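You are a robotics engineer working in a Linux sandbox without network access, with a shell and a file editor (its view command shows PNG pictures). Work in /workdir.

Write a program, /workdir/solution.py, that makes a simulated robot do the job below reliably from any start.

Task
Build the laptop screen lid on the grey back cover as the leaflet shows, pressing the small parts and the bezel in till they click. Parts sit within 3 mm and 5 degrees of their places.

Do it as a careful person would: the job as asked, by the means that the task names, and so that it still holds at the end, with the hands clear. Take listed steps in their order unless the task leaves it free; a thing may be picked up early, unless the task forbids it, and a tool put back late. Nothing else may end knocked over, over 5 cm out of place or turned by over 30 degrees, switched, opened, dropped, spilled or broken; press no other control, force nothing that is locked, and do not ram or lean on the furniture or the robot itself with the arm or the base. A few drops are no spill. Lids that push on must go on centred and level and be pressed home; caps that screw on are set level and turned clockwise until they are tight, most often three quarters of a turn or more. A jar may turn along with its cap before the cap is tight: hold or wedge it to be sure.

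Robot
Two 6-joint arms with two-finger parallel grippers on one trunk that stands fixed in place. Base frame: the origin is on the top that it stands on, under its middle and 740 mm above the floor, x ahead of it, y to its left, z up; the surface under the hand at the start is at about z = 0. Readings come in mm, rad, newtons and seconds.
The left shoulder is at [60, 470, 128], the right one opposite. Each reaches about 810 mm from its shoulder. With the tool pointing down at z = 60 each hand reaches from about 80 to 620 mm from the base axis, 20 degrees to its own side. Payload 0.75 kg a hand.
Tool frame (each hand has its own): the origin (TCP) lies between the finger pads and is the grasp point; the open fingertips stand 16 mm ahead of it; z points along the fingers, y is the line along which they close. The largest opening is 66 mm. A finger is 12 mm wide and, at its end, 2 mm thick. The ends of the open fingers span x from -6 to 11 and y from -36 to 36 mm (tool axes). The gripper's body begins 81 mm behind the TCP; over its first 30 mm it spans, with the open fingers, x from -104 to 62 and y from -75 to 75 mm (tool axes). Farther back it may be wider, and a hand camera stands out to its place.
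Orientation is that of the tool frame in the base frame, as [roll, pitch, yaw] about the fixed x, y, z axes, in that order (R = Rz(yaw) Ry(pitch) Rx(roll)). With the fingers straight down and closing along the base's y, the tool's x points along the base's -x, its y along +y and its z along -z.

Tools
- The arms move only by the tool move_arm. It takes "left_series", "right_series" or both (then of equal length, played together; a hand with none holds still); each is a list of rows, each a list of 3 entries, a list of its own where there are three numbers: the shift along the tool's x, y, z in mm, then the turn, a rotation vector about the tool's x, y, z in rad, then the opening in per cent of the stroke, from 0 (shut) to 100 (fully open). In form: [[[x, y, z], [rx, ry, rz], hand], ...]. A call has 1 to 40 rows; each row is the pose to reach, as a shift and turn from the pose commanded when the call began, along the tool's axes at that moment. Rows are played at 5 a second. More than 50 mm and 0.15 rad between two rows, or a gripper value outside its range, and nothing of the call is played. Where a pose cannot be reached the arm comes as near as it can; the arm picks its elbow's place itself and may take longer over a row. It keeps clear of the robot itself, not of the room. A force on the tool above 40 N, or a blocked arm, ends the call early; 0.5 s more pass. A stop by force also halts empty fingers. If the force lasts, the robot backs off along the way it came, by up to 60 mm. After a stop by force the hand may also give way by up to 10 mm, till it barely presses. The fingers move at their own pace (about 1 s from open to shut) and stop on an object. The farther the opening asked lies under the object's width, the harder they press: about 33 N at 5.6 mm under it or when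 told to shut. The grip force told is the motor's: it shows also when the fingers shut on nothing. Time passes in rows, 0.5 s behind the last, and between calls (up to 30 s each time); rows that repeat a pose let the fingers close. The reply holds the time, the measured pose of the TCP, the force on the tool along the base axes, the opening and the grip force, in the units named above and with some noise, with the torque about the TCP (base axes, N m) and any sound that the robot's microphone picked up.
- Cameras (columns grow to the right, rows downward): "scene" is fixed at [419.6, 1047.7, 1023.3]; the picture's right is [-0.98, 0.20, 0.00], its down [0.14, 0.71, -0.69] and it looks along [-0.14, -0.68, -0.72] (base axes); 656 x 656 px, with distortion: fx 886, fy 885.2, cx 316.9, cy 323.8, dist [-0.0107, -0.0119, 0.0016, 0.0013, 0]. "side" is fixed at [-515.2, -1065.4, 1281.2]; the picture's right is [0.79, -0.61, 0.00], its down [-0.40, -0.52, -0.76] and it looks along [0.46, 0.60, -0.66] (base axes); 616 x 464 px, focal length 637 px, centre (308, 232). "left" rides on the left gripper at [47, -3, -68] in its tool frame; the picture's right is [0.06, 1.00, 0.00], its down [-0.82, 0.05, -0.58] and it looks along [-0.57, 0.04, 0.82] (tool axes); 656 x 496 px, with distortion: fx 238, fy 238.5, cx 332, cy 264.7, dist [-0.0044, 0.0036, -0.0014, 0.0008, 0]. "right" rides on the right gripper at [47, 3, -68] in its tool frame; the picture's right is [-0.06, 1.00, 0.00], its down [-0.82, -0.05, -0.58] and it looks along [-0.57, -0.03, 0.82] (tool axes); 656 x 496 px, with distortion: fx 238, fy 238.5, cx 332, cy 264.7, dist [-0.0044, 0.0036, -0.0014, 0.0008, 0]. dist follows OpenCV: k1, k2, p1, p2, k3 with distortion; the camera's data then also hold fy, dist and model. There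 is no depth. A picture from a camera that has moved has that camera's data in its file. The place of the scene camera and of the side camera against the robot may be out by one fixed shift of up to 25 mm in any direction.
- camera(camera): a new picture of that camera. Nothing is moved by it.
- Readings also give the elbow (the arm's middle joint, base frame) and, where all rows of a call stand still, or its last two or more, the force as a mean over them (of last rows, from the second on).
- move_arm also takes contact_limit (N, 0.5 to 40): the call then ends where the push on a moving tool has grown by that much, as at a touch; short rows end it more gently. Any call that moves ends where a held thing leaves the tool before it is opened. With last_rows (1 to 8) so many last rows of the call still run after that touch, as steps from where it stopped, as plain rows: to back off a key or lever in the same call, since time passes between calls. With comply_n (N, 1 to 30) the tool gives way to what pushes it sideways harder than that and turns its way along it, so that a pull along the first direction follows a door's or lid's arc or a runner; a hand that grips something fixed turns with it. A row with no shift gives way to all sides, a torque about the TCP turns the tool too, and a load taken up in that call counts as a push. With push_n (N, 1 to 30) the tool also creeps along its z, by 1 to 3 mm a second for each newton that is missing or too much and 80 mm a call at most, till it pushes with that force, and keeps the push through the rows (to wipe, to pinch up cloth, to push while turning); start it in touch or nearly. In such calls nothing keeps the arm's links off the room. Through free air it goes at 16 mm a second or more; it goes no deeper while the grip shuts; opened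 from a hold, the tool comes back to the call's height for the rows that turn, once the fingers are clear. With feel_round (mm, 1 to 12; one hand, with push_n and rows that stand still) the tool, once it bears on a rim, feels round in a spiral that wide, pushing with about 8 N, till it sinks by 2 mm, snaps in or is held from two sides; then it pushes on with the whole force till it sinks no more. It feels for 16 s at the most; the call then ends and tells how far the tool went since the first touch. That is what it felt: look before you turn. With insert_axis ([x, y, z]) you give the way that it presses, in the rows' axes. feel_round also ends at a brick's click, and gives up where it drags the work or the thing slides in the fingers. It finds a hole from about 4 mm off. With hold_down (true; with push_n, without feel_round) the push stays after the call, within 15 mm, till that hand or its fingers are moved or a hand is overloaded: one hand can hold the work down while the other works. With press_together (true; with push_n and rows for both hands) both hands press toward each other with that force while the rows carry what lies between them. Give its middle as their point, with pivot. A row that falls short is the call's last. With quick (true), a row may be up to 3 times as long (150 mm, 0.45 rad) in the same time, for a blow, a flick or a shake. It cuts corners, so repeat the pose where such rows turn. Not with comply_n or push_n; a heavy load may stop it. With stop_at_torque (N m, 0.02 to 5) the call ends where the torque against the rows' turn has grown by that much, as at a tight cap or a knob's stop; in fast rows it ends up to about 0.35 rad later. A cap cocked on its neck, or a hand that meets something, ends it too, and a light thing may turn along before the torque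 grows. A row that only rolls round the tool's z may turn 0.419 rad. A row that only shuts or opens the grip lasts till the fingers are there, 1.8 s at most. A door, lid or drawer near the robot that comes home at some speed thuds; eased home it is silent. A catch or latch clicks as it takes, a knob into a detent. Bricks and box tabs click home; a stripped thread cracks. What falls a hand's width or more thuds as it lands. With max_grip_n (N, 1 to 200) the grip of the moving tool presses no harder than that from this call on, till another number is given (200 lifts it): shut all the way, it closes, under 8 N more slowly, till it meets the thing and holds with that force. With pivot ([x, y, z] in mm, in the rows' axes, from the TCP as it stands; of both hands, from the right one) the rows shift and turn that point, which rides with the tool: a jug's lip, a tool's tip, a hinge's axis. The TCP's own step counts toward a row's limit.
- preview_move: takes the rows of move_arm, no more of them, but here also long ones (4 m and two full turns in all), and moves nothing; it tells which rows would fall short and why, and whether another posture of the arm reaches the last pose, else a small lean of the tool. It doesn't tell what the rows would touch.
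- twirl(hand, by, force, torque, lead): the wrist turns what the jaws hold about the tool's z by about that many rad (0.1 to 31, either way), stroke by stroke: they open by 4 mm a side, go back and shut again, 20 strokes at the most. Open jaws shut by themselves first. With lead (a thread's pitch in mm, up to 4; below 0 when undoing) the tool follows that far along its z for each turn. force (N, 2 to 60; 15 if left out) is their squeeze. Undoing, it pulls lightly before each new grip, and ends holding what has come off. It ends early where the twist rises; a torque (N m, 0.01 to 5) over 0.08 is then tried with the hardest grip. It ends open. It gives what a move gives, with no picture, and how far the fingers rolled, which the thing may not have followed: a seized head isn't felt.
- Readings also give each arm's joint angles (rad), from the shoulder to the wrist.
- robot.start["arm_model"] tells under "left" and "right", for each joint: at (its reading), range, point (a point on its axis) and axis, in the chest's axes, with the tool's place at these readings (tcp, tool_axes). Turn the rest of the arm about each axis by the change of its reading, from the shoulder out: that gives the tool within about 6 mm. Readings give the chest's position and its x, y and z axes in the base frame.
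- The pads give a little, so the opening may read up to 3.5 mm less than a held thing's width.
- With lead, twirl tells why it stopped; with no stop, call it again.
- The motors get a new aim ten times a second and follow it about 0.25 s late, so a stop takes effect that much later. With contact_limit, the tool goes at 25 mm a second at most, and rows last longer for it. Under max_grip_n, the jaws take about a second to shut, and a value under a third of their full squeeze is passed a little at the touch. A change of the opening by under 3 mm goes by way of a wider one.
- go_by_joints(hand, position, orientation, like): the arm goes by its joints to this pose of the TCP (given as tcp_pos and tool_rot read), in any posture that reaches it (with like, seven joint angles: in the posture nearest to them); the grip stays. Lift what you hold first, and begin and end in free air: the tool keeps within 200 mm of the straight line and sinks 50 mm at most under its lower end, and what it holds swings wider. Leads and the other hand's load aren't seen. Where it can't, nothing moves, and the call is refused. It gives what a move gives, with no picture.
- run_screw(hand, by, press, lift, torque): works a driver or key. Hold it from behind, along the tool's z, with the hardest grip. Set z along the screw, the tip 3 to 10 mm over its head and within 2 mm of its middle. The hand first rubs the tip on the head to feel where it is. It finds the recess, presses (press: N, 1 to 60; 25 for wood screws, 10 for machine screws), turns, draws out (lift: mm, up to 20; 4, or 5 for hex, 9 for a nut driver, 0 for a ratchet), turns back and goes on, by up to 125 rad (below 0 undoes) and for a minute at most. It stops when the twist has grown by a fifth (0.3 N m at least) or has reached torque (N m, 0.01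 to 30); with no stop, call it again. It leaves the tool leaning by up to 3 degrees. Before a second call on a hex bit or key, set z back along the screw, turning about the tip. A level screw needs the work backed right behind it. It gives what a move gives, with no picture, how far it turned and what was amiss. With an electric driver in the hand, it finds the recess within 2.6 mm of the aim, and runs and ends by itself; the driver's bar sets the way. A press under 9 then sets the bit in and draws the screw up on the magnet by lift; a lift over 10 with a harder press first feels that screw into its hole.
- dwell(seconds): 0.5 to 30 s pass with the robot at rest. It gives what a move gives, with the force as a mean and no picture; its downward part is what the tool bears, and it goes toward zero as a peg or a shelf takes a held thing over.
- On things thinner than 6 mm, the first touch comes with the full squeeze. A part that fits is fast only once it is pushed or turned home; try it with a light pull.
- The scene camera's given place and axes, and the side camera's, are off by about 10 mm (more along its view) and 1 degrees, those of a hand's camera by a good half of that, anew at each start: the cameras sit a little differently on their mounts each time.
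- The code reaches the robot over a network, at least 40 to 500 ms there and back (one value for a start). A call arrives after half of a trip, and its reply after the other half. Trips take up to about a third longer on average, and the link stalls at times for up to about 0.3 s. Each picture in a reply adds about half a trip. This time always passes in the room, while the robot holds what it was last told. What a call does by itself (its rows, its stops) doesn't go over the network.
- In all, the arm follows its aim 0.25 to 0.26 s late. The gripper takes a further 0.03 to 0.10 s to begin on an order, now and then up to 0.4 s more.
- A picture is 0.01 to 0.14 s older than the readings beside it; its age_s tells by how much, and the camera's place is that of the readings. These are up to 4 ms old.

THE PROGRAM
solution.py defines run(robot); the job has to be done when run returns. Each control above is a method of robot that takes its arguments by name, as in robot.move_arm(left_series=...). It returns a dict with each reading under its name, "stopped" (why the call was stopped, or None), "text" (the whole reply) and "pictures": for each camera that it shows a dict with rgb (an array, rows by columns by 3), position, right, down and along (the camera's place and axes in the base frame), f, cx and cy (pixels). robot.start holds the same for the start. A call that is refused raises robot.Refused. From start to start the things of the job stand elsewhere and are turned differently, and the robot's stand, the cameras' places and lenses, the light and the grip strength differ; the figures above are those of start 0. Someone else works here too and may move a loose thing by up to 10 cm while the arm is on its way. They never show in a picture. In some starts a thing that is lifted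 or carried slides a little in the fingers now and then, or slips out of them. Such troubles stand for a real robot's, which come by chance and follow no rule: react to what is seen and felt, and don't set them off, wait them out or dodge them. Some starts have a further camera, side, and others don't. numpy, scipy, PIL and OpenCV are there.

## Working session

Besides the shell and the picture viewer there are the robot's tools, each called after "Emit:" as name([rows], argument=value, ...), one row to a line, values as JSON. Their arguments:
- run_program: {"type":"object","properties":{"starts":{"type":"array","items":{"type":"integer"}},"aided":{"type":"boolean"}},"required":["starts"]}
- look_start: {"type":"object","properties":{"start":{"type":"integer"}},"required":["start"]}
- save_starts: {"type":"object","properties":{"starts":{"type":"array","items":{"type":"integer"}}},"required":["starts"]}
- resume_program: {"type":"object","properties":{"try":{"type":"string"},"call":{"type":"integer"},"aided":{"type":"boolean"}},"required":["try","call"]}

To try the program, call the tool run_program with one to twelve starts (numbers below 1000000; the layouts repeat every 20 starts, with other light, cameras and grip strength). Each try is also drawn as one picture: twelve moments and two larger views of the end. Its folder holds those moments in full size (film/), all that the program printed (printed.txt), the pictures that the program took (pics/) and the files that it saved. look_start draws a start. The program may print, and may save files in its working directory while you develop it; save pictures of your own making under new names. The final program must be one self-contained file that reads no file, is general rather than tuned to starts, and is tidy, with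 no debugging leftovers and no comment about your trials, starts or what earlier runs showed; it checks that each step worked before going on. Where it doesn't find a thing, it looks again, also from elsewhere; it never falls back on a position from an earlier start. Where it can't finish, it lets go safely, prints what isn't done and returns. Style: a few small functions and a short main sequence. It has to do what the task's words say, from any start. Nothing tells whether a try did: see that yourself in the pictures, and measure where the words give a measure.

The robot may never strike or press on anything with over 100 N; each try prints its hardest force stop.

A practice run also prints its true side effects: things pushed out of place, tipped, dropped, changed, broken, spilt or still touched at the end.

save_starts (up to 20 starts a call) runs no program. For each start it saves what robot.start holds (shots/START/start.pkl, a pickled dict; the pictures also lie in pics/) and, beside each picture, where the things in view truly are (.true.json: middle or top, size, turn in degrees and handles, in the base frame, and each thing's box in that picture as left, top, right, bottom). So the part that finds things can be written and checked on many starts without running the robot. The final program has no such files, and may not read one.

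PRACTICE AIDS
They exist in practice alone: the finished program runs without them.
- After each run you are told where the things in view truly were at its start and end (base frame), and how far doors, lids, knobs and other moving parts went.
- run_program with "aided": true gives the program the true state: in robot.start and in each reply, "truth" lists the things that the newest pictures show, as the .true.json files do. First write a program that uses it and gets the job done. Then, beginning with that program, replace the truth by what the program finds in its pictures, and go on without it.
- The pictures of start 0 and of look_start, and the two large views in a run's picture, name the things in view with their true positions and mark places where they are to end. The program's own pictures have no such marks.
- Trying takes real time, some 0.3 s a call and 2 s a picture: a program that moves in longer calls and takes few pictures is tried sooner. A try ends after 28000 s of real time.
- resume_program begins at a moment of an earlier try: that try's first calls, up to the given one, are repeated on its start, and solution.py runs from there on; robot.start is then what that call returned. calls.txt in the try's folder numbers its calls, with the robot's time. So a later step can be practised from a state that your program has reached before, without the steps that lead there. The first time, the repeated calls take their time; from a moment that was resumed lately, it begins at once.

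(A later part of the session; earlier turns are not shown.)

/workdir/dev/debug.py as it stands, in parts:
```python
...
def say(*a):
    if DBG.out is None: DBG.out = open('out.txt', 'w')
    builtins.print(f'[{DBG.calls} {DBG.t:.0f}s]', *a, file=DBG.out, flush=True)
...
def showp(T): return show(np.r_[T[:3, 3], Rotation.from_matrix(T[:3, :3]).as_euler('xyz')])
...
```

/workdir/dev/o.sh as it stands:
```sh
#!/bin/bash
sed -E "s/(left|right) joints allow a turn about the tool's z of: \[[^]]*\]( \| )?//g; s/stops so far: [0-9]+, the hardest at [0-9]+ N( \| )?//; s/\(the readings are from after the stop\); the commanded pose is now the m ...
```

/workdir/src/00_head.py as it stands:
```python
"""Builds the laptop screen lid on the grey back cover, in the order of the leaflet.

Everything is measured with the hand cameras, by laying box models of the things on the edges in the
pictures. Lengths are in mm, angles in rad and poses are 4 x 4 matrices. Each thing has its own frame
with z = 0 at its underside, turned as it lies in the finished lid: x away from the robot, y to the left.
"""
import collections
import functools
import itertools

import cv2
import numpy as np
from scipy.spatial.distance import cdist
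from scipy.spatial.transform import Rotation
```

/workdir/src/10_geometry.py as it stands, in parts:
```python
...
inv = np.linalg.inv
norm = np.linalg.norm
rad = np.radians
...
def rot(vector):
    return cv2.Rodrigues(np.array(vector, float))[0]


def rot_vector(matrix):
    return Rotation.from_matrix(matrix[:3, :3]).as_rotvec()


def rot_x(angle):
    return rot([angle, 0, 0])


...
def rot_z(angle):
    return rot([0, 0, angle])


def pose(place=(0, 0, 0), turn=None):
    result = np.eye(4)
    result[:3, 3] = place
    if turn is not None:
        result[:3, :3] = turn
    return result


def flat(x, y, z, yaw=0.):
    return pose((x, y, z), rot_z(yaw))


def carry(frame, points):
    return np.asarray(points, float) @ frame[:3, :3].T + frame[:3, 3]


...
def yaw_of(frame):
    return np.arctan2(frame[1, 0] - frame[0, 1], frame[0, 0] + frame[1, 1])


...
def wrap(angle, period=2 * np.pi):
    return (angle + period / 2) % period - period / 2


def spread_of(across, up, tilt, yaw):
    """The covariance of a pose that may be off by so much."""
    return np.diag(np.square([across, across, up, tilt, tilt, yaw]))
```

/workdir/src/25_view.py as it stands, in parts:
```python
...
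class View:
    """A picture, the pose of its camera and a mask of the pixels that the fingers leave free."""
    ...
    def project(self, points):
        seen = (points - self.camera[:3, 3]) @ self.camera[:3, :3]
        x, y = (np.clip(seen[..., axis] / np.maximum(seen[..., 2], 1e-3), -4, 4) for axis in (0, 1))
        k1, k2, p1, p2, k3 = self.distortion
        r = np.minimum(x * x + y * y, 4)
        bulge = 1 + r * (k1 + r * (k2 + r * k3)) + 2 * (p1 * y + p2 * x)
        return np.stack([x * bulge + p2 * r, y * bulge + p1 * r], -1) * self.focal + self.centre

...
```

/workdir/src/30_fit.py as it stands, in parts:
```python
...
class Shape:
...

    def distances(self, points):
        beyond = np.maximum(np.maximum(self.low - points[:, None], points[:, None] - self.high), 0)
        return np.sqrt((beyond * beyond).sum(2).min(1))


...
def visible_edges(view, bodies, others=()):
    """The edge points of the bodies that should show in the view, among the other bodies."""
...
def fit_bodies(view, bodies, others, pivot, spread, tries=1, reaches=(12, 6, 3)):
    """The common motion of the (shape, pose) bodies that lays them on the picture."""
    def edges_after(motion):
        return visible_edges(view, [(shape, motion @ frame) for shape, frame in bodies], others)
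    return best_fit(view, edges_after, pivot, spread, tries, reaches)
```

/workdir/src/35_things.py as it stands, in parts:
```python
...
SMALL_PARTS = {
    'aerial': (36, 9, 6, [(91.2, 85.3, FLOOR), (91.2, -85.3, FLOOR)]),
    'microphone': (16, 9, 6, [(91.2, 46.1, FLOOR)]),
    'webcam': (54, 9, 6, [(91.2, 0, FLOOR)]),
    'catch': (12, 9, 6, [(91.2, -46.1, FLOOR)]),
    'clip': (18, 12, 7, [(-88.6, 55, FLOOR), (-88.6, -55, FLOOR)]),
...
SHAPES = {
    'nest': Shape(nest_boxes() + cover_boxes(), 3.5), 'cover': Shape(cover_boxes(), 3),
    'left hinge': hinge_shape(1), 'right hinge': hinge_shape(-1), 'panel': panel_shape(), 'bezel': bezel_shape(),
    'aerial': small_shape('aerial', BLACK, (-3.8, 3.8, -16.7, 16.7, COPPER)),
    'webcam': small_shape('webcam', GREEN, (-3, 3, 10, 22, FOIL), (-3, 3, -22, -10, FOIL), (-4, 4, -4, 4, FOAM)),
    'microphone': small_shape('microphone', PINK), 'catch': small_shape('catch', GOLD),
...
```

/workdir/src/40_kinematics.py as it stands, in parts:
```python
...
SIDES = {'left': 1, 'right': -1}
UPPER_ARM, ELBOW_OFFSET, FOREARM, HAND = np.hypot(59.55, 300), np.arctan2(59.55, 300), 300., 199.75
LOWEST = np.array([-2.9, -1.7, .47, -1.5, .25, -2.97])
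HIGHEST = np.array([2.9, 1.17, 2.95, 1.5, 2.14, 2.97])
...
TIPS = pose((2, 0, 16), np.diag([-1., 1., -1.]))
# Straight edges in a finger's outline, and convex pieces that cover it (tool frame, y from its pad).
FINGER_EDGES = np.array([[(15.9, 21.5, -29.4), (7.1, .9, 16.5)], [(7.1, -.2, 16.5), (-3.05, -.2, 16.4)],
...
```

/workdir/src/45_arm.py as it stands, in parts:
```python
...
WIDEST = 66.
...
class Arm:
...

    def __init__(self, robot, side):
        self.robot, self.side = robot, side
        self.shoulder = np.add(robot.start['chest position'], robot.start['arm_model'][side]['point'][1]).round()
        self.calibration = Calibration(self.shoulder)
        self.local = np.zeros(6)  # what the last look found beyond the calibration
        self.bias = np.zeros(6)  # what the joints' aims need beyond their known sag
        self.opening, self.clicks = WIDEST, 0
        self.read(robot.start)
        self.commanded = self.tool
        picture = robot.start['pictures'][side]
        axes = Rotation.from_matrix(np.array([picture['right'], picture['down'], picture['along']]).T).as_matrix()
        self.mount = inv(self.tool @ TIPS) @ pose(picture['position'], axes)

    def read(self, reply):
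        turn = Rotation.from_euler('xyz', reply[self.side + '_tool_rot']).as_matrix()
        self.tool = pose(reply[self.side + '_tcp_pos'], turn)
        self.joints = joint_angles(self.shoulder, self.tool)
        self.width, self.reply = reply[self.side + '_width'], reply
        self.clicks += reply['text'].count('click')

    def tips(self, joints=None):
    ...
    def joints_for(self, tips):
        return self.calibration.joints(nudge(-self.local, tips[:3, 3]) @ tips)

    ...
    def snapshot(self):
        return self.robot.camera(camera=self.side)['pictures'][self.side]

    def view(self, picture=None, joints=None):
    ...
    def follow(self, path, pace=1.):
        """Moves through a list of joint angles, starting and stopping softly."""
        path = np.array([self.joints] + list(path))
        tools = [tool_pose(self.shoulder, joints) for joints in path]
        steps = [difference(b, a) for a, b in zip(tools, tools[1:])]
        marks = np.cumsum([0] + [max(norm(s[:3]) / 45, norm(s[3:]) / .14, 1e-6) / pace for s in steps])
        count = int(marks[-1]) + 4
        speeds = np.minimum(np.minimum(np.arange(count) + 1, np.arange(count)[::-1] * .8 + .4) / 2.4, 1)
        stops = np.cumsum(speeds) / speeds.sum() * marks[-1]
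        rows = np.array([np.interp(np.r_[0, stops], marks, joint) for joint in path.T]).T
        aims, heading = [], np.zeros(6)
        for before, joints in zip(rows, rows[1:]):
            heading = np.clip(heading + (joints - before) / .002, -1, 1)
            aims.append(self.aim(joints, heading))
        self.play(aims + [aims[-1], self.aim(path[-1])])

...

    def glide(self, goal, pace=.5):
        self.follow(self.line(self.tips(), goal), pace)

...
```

```bash
cd /workdir && python3 - <<'EOF'
s=open('src/30_fit.py').read()
s=s.replace('''    def distances(self, points):
        beyond = np.maximum(np.maximum(self.low - points[:, None], points[:, None] - self.high), 0)
        return np.sqrt((beyond * beyond).sum(2).min(1))
''','''    def distances(self, points, axes=3):
        """How far the points are from the shape; with two axes, as seen from above."""
        points = points[:, None, :axes]
        beyond = np.maximum(np.maximum(self.low[:, :axes] - points, points - self.high[:, :axes]), 0)
        return np.sqrt((beyond * beyond).sum(2).min(1))
''')
s+='''

class Thing:
    """A thing's pose, the covariance of that pose and how clearly it was recognised. It serves as a body."""

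    def __init__(self, kind, frame, spread=spread_of(3, 1, .01, .05), clarity=1.):
        self.kind, self.shape, self.pose, self.spread, self.clarity = kind, SHAPES[kind], frame, spread, clarity

    def __iter__(self):
        return iter((self.shape, self.pose))

    @property
    def place(self):
        return self.pose[:3, 3]

    def points(self, count=40):
        return carry(self.pose, self.shape.points[::max(len(self.shape.points) // count, 1)])

    def gaps(self, points):
        """How far the points lie from it, as seen from above."""
        return self.shape.distances(carry(inv(self.pose), points), 2)

    def loosen(self, spread, pivot):
        """Allows for a further motion about the pivot with that covariance."""
        effect = np.eye(6)
        effect[:3, 3:] = np.cross(np.eye(3), pivot - self.place)
        self.spread = self.spread + effect @ spread @ effect.T

    def measure(self, view, others, tries=2, reaches=(12, 6, 3), least=.4):
        """Fits it to the view, and takes the new pose if the fit scores at least that much."""
        fit = fit_bodies(view, [self], [body for body in others if body is not self], self.place, self.spread, tries, reaches)
        #> before = self.pose
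        if fit.score >= least:
            self.pose, self.spread = fit.motion @ self.pose, fit.spread
        #> if least: note_measure(self, view, fit, before)
        return fit
'''
open('src/30_fit.py','w').write(s)
EOF
cat > src/50_search.py <<'EOF'
# ---------------------------------------------------------------- searching pictures for things

ANY = (-180, 180)
# hue (degrees), saturation and brightness against the ground, and the least score of a sighting
LOOKS = {
    'left hinge': (ANY, (0, .3), (-.6, 9), .15), 'right hinge': (ANY, (0, .3), (-.6, 9), .15),
    'aerial': ((5, 62), (.2, 1), ANY, .2), 'microphone': ((-50, -7.5), (.3, 1), ANY, .25),
    'webcam': (ANY, (0, 1), ANY, .28), 'catch': ((28, 66), (.22, 1), ANY, .3),
    'clip': (ANY, (0, .2), (.15, 9), .43), 'cap': (ANY, (0, .55), (-9, -.1), .36),
    'bumper': ((-7.5, 11), (.35, 1), ANY, .2),
    'long bar': (ANY, (0, .22), (.1, 9), .2), 'short bar': (ANY, (0, .22), (.1, 9), .42),
}


class TopView:
    """A view as from straight above: rows run along x and columns along y, scale mm apart, at one height.

    Cells that the fingers or the hiding bodies cover are not free.
    """

    def __init__(self, view, height, scale, hiding):
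        eye, ray = view.camera[:3, 3], view.rays(view.centre[None] * [1, .8])[0]
        above = max(eye[2] - height, 40)
        half = min(1.15 * above, 400)
        self.scale, self.corner = scale, np.r_[eye[:2] + ray[:2] * above / max(-ray[2], .3) - half, height]
        self.cells = np.indices((int(2 * half / scale),) * 2).transpose(1, 2, 0)
        self.places = self.corner + self.cells @ np.eye(2, 3) * scale
        pixels = view.project(self.places).astype('f4')
        blurred = cv2.GaussianBlur(view.smooth, (0, 0), .35 * scale * view.focal[0] / above)
        self.rgb = cv2.remap(blurred, pixels, None, cv2.INTER_LINEAR, borderMode=cv2.BORDER_REPLICATE)
        self.free = cv2.erode(cv2.remap(view.free, pixels, None, cv2.INTER_NEAREST), np.ones((3, 3), 'u1'))
        for shape, frame in hiding:
            for low, high in zip(shape.low - [4, 4, 0], shape.high + [4, 4, 0]):
                rays = carry(frame, list(itertools.product(*zip(low, high)))) - eye
                shadow = (eye + rays * above / np.maximum(-rays[:, 2:], 5) - self.corner) / scale
                cv2.fillConvexPoly(self.free, cv2.convexHull(shadow[:, 1::-1].round().astype('i4')), 0)
        slopes = cv2.Sobel(self.rgb, -1, 0, 1) + 1j * cv2.Sobel(self.rgb, -1, 1, 0)
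        edges = np.square(slopes / (self.rgb.mean(2, keepdims=True) + 25)).sum(2)
        # complex numbers whose size tells how clear an edge is, and whose angle is twice its normal's
        self.edges = edges / (abs(edges) + .35) * self.free

    def clutter(self):
        """The cells where edges meet at an angle: things have corners, the borders of mats run straight."""
        real, imaginary, size = (cv2.blur(part, (11, 11)) for part in (self.edges.real, self.edges.imag, abs(self.edges)))
        return size - np.hypot(real, imaginary) > .1

    def contrasts(self):
        """For each cell: how clearly it stands out from the ground round it (0 to 1), and how much brighter it is."""
        neutral = 255 * (self.cells.sum(2, keepdims=True) % 2)
        ground = cv2.medianBlur(np.where(self.free[..., None], self.rgb, neutral).astype('u1'), 41)
        change = np.log((self.rgb + 15) / (ground.astype('f4') + 15))
        brightness = change.mean(2)
        contrast = np.hypot(brightness, 1.5 * norm(change - brightness[..., None], axis=2))
        return np.clip((contrast - .07) / .14, 0, 1) * self.free, brightness


@functools.lru_cache(None)
def outline(kind, scale):
    """The edge points that a thing shows from straight above, and the directions of its edges there."""
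    blank = {'rgb': np.zeros((400, 400, 3)), 'f': 5000 / scale, 'cx': 200, 'cy': 200}
    edges = visible_edges(View(blank, pose((0, 0, 5000), rot_x(np.pi))), [(SHAPES[kind], np.eye(4))])
    return edges.points, np.arctan2(edges.along[:, 1], edges.along[:, 0])


def match_large(view, kind, hiding, height, yaws):
    """The best (score, pose) matches of a large thing's outline in the view, if its underside is at that height."""
    points, directions = outline(kind, 4.)
    top = TopView(view, height + np.median(points[:, 2]), 4., hiding)
    half = int(norm(points, axis=1).max() / top.scale) + 3
    best, best_yaw = np.zeros(top.free.shape, 'f4'), np.zeros(top.free.shape)
    for yaw in yaws:
        cells = (points @ rot_z(yaw).T / top.scale + half).round().astype(int)
        stencil = np.zeros((2 * half + 1,) * 2, 'c8')
        np.add.at(stencil, (cells[:, 0], cells[:, 1]), -np.exp(2j * (yaw + directions)) / len(cells))
        layers = (top.edges.real, stencil.real), (top.edges.imag, stencil.imag), (top.free / np.float32(-4), abs(stencil))
        score = sum(cv2.filter2D(layer, -1, weights, borderType=cv2.BORDER_CONSTANT) for layer, weights in layers)
        best_yaw[score > best] = yaw
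        best = np.maximum(best, score)
    peaks = (best == cv2.dilate(best, np.ones((9, 9)))) & (best > .03)
    matches = sorted(zip(best[peaks], top.places[peaks], best_yaw[peaks]), key=lambda match: -match[0])
    return [(score, flat(*place[:2], height, yaw)) for score, place, yaw in matches[:2]]


def find_large(views, kind, hiding):
    """The nest, the panel or the bezel and the view that shows it best, or (None, None)."""
    height, yaws, turns, least = ((0, np.arange(-20, 21, 2.5), [0], .45) if kind == 'nest' else
                                  (12, np.arange(0, 180, 3), [0, np.pi], .62))
    matches = [(*match, view) for view in views for match in match_large(view, kind, hiding, height, rad(yaws))]
    found = [(0, None, None)]
    for (_, frame, view), turn in itertools.product(sorted(matches, key=lambda match: -match[0])[:5], turns):
        thing = Thing(kind, frame @ flat(0, 0, 0, turn), spread_of(6, 8, .05, .04))
        fit = thing.measure(view, hiding, 4, (16, 8, 4, 3), 0)
        #> say('  large', kind, view.n, round(fit.score, 2), round(fit.support), showp(thing.pose))
        if fit.score > least and fit.support > 120:
            found.append((fit.score * np.sqrt(fit.support), thing, view))
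    return max(found, key=lambda entry: entry[0])[1:]


@functools.lru_cache(None)
def small_stencil(kind):
    """Some points inside a small thing and on its outline, with the directions there. A hinge's arm counts less."""
    shape, dice = SHAPES[kind], np.random.default_rng(0)
    points, directions = outline(kind, 1.5)
    anywhere = dice.uniform(shape.low.min(0), shape.high.max(0), (2000, 3))
    weights = np.maximum(norm(points, axis=1), 35 if 'hinge' in kind else 200) ** -2
    chosen = dice.choice(len(points), 70, len(points) < 70, weights / weights.sum())
    return anywhere[shape.distances(anywhere, 2) == 0][:30], points[chosen], directions[chosen]


def match_small(top, kind, likeness):
    """The best (score, pose) matches of a small thing, at the cells whose colour is like its own."""
    inside, rim, directions = small_stencil(kind)
    likely = (cv2.blur(likeness, (3, 3) if kind in SMALL_PARTS else (7, 7)) > .55) & (top.cells.sum(2) % 2 == 0)
    centres, places, likeness = np.flatnonzero(likely)[:, None], top.places[likely], likeness + .4 * (top.free == 0)
    yaws = np.arange(0, 2 * np.pi if 'hinge' in kind else np.pi, max(3 / SHAPES[kind].size[1], .04))
    scores = []
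    for yaw in yaws:
        on_rim, within = (centres + (points @ rot_z(yaw).T / top.scale).round().astype(int) @ [len(likely), 1, 0]
                          for points in (rim, inside))
        agreement = (top.edges.take(on_rim, mode='clip') @ -np.exp(-2j * (yaw + directions)).astype('c8')).real
        scores.append(agreement / len(rim) * likeness.take(within, mode='clip').mean(1))
    best, best_yaw, matches = np.max(scores, 0), yaws[np.argmax(scores, 0)], []
    while len(matches) < 3 and best.max(initial=0) > LOOKS[kind][3]:
        frame = flat(*places[best.argmax(), :2], 0, best_yaw[best.argmax()])
        matches.append((best.max(), frame))
        best = best * (Thing(kind, frame).gaps(places) > 8)
    return matches


def find_small(view, hiding, others, on_bench):
    """The hinges, small parts and bars that the view shows, at the places that on_bench allows."""
    top = TopView(view, 5, 1.5, hiding)
    stands_out, brightness = top.contrasts()
    stands_out *= on_bench(top.places)
    hue, saturation, _ = cv2.split(cv2.cvtColor(top.rgb / 255, cv2.COLOR_RGB2HSV))
    found = []
    for kind, (*ranges, least) in LOOKS.items():
        likeness = stands_out
        for values, (low, high) in zip((wrap(hue, 360), saturation, brightness), ranges):
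            likeness = likeness * (values >= low) * (values <= high)
        for score, frame in match_small(top, kind, likeness):
            thing = Thing(kind, frame, spread_of(3, .7, .005, .06))
            thing.clarity = score * thing.measure(view, others, 1, (6, 3), 0).score / least
            found += [thing] * bool(thing.clarity > 1)
    return found
EOF
python3 - <<'EOF'
s=open('/workdir/src/45_arm.py').read()
s=s.replace('''    def __init__(self, robot, side):
        self.robot, self.side = robot, side
''','''    def __init__(self, robot, side, sounds):
        self.robot, self.side, self.sign, self.sounds = robot, side, SIDES[side], sounds
''')
s=s.replace("self.opening, self.clicks = WIDEST, 0","self.opening = WIDEST")
s=s.replace('''        self.clicks += reply['text'].count('click')
''','''        self.listen(reply)

    def listen(self, reply):
        for heard in re.findall('heard: (.*)', reply['text']):
            self.sounds.update(re.findall('[a-z]+', heard))
''')
s=s.replace('''        return self.robot.camera(camera=self.side)['pictures'][self.side]
''','''        reply = self.robot.camera(camera=self.side)
        self.listen(reply)
        return reply['pictures'][self.side]
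''')
s=s.replace('''    def glide(self, goal, pace=.5):''','''    def swing(self, start, goal, radius=None):
        """Joint angles for a swing round the shoulder, with the wrist drawn to that radius on the way if one is given."""
        ends = []
        for tips in (start, goal):
            wrist, yaw = carry(tips, WRIST) - self.shoulder, yaw_of(tips)
            bearing = np.arctan2(wrist[1], wrist[0])
            ends.append([norm(wrist[:2]), bearing, tips[2, 3], wrap(yaw - bearing), *rot_vector(rot_z(-yaw) @ tips[:3, :3])])
        corners = [ends[0]] + [[radius or end[0]] + end[1:] for end in ends] + [ends[1]]
        path = []
        for a, b in zip(corners, corners[1:]):
            count = int(norm(np.subtract(b, a) * [1, 500, 1, 120, 200, 200, 0]) / 25) + 2
            for out, bearing, height, roll, *lean in np.linspace(a, b, count)[1:]:
                turn = rot_z(bearing + roll) @ rot(lean)
                place = self.shoulder + rot_z(bearing)[:, 0] * out - turn @ WRIST
                path.append(self.joints_for(pose((*place[:2], height), turn)))
        return path

    def outward(self, radius, bearing, height, roll=0.):
        """A pose of the tips, pointing down. Its bearing from the shoulder counts away from the robot's middle."""
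        return flat(*self.shoulder[:2], 0, self.sign * bearing) @ flat(radius, 0, height, self.sign * roll)

    def glide(self, goal, pace=.5):''')
s=s.replace("path = np.array([self.joints] + list(path))","path = np.vstack([self.joints, np.clip(path, LOWEST, HIGHEST)])")
open('/workdir/src/45_arm.py','w').write(s)
s=open('/workdir/src/40_kinematics.py').read()
s=s.replace("# Straight edges in a finger's outline","WRIST = carry(inv(TIPS), (0, 0, -HAND))\n# Straight edges in a finger's outline")
open('/workdir/src/40_kinematics.py','w').write(s)
s=open('/workdir/src/00_head.py').read()
s=s.replace("import itertools\n","import itertools\nimport re\n")
open('/workdir/src/00_head.py','w').write(s)
EOF
grep -h -E "TRUTH|see bezel|measure cap|press|poke|heard" runs/011_start8/out.txt | ./dev/o.sh /dev/stdin | tail -75 | cut -c1-220
```

```text
[40 93s] TRUTH [(array([ 155., -100.,   38.]), 0.0, 0, [33.0, 42.0])]
[50 117s] press 0 [ 0.6  1.8  3.   0.8 -0.1  0.2] [-1.0, -1.6, 4.3] 24.8
[51 119s] press 1.5 [ 0.7  2.3  2.9  0.9 -0.2  0.2] [-0.4, -1.9, 3.6] 24.8
[53 120s] TRUTH [(array([ -53., -113.,   25.]), -89.0, 9, [9.0, 42.0]), (array([ 1.,  1., 11.]), -90.0, 0, [6.0, 16.0])]
[56 123s] TRUTH [(array([ -52., -113.,   17.]), -89.0, 3, [9.0, 26.0]), (array([ 1.,  1., 11.]), -90.0, 0, [6.0, 16.0])]
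[73 151s] TRUTH [(array([153., 101.,  38.]), -180.0, 0, [33.0, 43.0])]
[83 174s] press 0 [ 0.4 -2.   3.3 -1.1  0.1  0.2] [-0.9, 1.8, 5.3] 24.8
[84 176s] press 1.5 [ 0.6 -2.2  2.9 -1.2  0.1  0. ] [-1.2, 0.6, 5.9] 24.8
[86 177s] TRUTH [(array([-53., 115.,  24.]), -90.0, 8, [10.0, 39.0]), (array([ 1.,  1., 11.]), -90.0, 0, [6.0, 16.0])]
[89 181s] TRUTH [(array([-52., 115.,  17.]), -90.0, 3, [9.0, 26.0]), (array([ 1.,  1., 11.]), -90.0, 0, [6.0, 16.0])]
[101 201s] TRUTH [(array([ 39., 396.,  30.]), -85.0, 5, [11.0, 50.0])]
[103 204s] TRUTH [(array([ 38., 396.,  53.]), -85.0, 5, [33.0, 72.0])]
[108 216s] TRUTH [(array([ 0.,  2., 42.]), -90.0, 1, [29.0, 55.0]), (array([ 1.,  1., 11.]), -90.0, 0, [6.0, 16.0])]
[117 226s] TRUTH [(array([ 4., -2., 30.]), -90.0, 1, [17.0, 43.0]), (array([ 1.,  1., 11.]), -90.0, 0, [6.0, 16.0])]
[123 231s] TRUTH [(array([ 5., -1., 30.]), -90.0, 1, [17.0, 43.0]), (array([ 1.,  1., 11.]), -90.0, 0, [6.0, 16.0])]
[127 234s] TRUTH [(array([ 4.,  0., 29.]), -90.0, 1, [17.0, 42.0]), (array([ 1.,  1., 11.]), -90.0, 0, [6.0, 16.0])]
[128 237s] press 0 [ 0.4 -0.9  2.9  0.1 -0.3  0.1] [0.5, 0.5, 3.6] 1.1
[129 237s] TRUTH [(array([ 4.,  1., 23.]), -90.0, 0, [12.0, 35.0]), (array([ 1.,  1., 11.]), -90.0, 0, [6.0, 16.0])]
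[130 239s] press 3 [ 0.1 -0.7  2.2  0.2 -0.3  0.1] [-0.6, 1.3, 3.3] 1.1
[131 239s] TRUTH [(array([ 3.,  1., 23.]), -90.0, 0, [12.0, 34.0]), (array([ 1.,  1., 11.]), -90.0, 0, [6.0, 16.0])]
[135 244s] TRUTH [(array([ 3.,  1., 23.]), -90.0, 0, [12.0, 34.0]), (array([ 0.,  1., 11.]), -90.0, 0, [6.0, 16.0])]
[139 256s] see bezel 0.75 [-1.1 -1.5  0.8  1.3  0.  -0.6] [  12.9 -383.5   10.3    0.1   -1.3   87.4] sd [0.5 0.2 0.3 0.3 0.5 0.1]
[141 261s] see bezel 0.77 [ 0.5  0.4 -0.5  0.   0.2  0. ] [  13.4 -383.2    9.8    0.3   -1.3   87.4] sd [1.2 0.2 0.4 0.2 0.4 0.2]
[146 267s] see bezel 0.79 [ 0.4  0.2 -0.4  0.1  0.   0.1] [  13.8 -383.     9.4    0.3   -1.4   87.5] sd [1.4 0.2 0.5 0.2 0.3 0.1]
[149 270s] see bezel 0.87 [ 0.4  0.1 -0.   0.1 -0.   0.1] [  13.1 -382.8   22.6    0.5   -1.5   87.6] sd [1.4 0.2 1.  0.6 0.3 0.2]
[149 270s] TRUTH [(array([  13., -381.,   27.]), -2.0, 2, [19.0, 35.0])]
[151 272s] see bezel 0.9 [ 0.5 -0.  -0.2 -0.   0.  -0. ] [  15.  -382.2   46.4    0.7   -1.6   87.5] sd [1.4 0.2 1.  0.6 0.3 0.2]
[151 272s] TRUTH [(array([  14., -381.,   51.]), -2.0, 2, [43.0, 60.0])]
[155 286s] see bezel 0.89 [ 0.3 -2.1  1.8 -2.5 -0.8 -0.5] [-2.  -1.1 34.8 -2.4 -0.7 -0.5] sd [0.1 1.4 0.8 0.3 0.5 0.2]
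[156 286s] see bezel 0.68 [-0.1  2.1 -0.1 -0.4  0.  -0.1] [-2.1  1.  34.7 -2.8 -0.7 -0.6] sd [0.1 0.3 0.2 0.1 0.1 0.1]
[156 286s] TRUTH [(array([-2.,  1., 39.]), -90.0, 3, [26.0, 53.0]), (array([ 0.,  1., 11.]), -90.0, 0, [6.0, 16.0])]
[160 291s] see bezel 0.8 [-0.  -0.7  0.7 -1.1 -0.6  0.2] [ 1.3  0.3 19.1 -0.8 -1.2  0.4] sd [0.1 1.4 0.8 0.3 0.5 0.2]
[161 291s] see bezel 0.52 [-0.1  0.4 -1.3 -0.3  0.6 -0.1] [ 1.2  0.8 17.8 -1.1 -0.6  0.3] sd [0.1 0.3 0.2 0.1 0.1 0.1]
[161 291s] TRUTH [(array([ 1.,  2., 23.]), -90.0, 1, [15.0, 30.0]), (array([ 0.,  1., 11.]), -90.0, 0, [6.0, 16.0])]
[164 294s] see bezel 0.87 [ 0.1 -1.2  1.5 -1.5 -0.9  0.1] [ 1.5 -0.5 18.1 -1.  -1.2  0.2] sd [0.1 1.3 0.8 0.3 0.5 0.2]
[165 294s] see bezel 0.47 [-0.1  0.3 -1.4 -0.4  0.5 -0.2] [ 1.4 -0.2 16.7 -1.5 -0.7 -0. ] sd [0.1 0.3 0.2 0.1 0.1 0.1]
[165 294s] TRUTH [(array([ 1.,  3., 22.]), -90.0, 1, [14.0, 30.0]), (array([ 0.,  1., 11.]), -90.0, 0, [6.0, 16.0])]
[170 300s] see bezel 0.89 [ 0.2 -1.1  1.8 -1.8 -0.9  0.2] [ 1.5 -0.1 18.7 -1.1 -1.4  0.4] sd [0.1 1.3 0.8 0.3 0.5 0.1]
[171 300s] see bezel 0.48 [-0.2  1.3 -0.7 -0.7 -0.2 -0.1] [ 1.3  1.2 18.  -1.8 -1.6  0.3] sd [0.1 0.3 0.2 0.1 0.2 0.1]
[171 300s] TRUTH [(array([ 1.,  5., 23.]), -90.0, 2, [15.0, 31.0]), (array([ 0.,  1., 11.]), -90.0, 0, [6.0, 16.0])]
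[172 302s] press 0 [ 1.4  1.3  9.1 -2.  -1.5  0.4] [-2.4, -5.7, 6.9] 31.3
[173 302s] see bezel 0.61 [ 0.6  2.9  7.3 -0.6 -1.6  0.2] [ 0.6  2.9 15.6 -0.6 -1.5  0.2] sd [0.2 0.3 0.3 0.1 0.2 0.1]
[173 302s] TRUTH [(array([ 1.,  5., 22.]), -90.0, 2, [14.0, 31.0]), (array([ 0.,  1., 11.]), -90.0, 0, [6.0, 16.0])]
[174 305s] press 3 [ 1.5  1.5  9.1 -2.  -1.5  0.4] [0.0, -1.7, 7.4] 31.3
[175 305s] see bezel 0.6 [ 0.6  3.   7.3 -0.5 -1.6  0.2] [ 0.6  3.  15.6 -0.6 -1.6  0.3] sd [0.2 0.3 0.3 0.1 0.2 0.1]
[175 305s] TRUTH [(array([ 1.,  5., 22.]), -90.0, 2, [14.0, 31.0]), (array([ 0.,  1., 11.]), -90.0, 0, [6.0, 16.0])]
[179 309s] see bezel 0.69 [ 0.3  1.2 -1.5 -0.2  3.2 -0.4] [ 1.   4.3 14.1 -0.8  1.5 -0.2] sd [0.2 0.3 0.3 0.1 0.2 0.1]
[179 309s] TRUTH [(array([ 1.,  5., 19.]), -90.0, 2, [10.0, 28.0]), (array([ 0.,  1., 11.]), -90.0, 0, [6.0, 16.0])]
[192 331s] poke -86 0 1 [ 0.9  1.9  8.1  1.  -0.2  0. ] [-1.3, -5.3, 17.4]
[193 333s] poke -86 0 5 [ 1.1  2.   8.   1.  -0.2  0. ] [-0.2, 0.0, 19.5]
[194 335s] poke -86 0 10 [ 1.2  2.1  7.9  1.  -0.2  0. ] [0.6, 0.1, 28.3]
[195 337s] poke -86 0 14 [ 1.3  2.1  7.9  0.9 -0.1  0. ] [-2.7, -8.4, 30.3]
[209 356s] poke -86 -60 1 [ 2.3  2.2  8.8  0.7  0.  -0. ] [-2.7, -7.6, 29.4]
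[210 358s] poke -86 -60 5 [ 2.4  2.2  8.9  0.8 -0.  -0. ] [-3.4, -6.4, 27.2]
[211 360s] poke -86 -60 10 [ 2.4  2.3  8.8  0.8 -0.  -0. ] [-4.4, -9.6, 34.4]
    for x, y in pts: poke(s, A, x, y, 17.5, 0, (1, 5, 10, 14))
  File "solution.py", line 832, in poke
    A.press(max(0, A.tips()[2, 3] - T[2, 3]) if f == forces[0] else 0, f); say('poke', x, y, f, show(difference(A.tips(), T)), A.reply[A.side + '_force'])
  File "solution.py", line 618, in press
```

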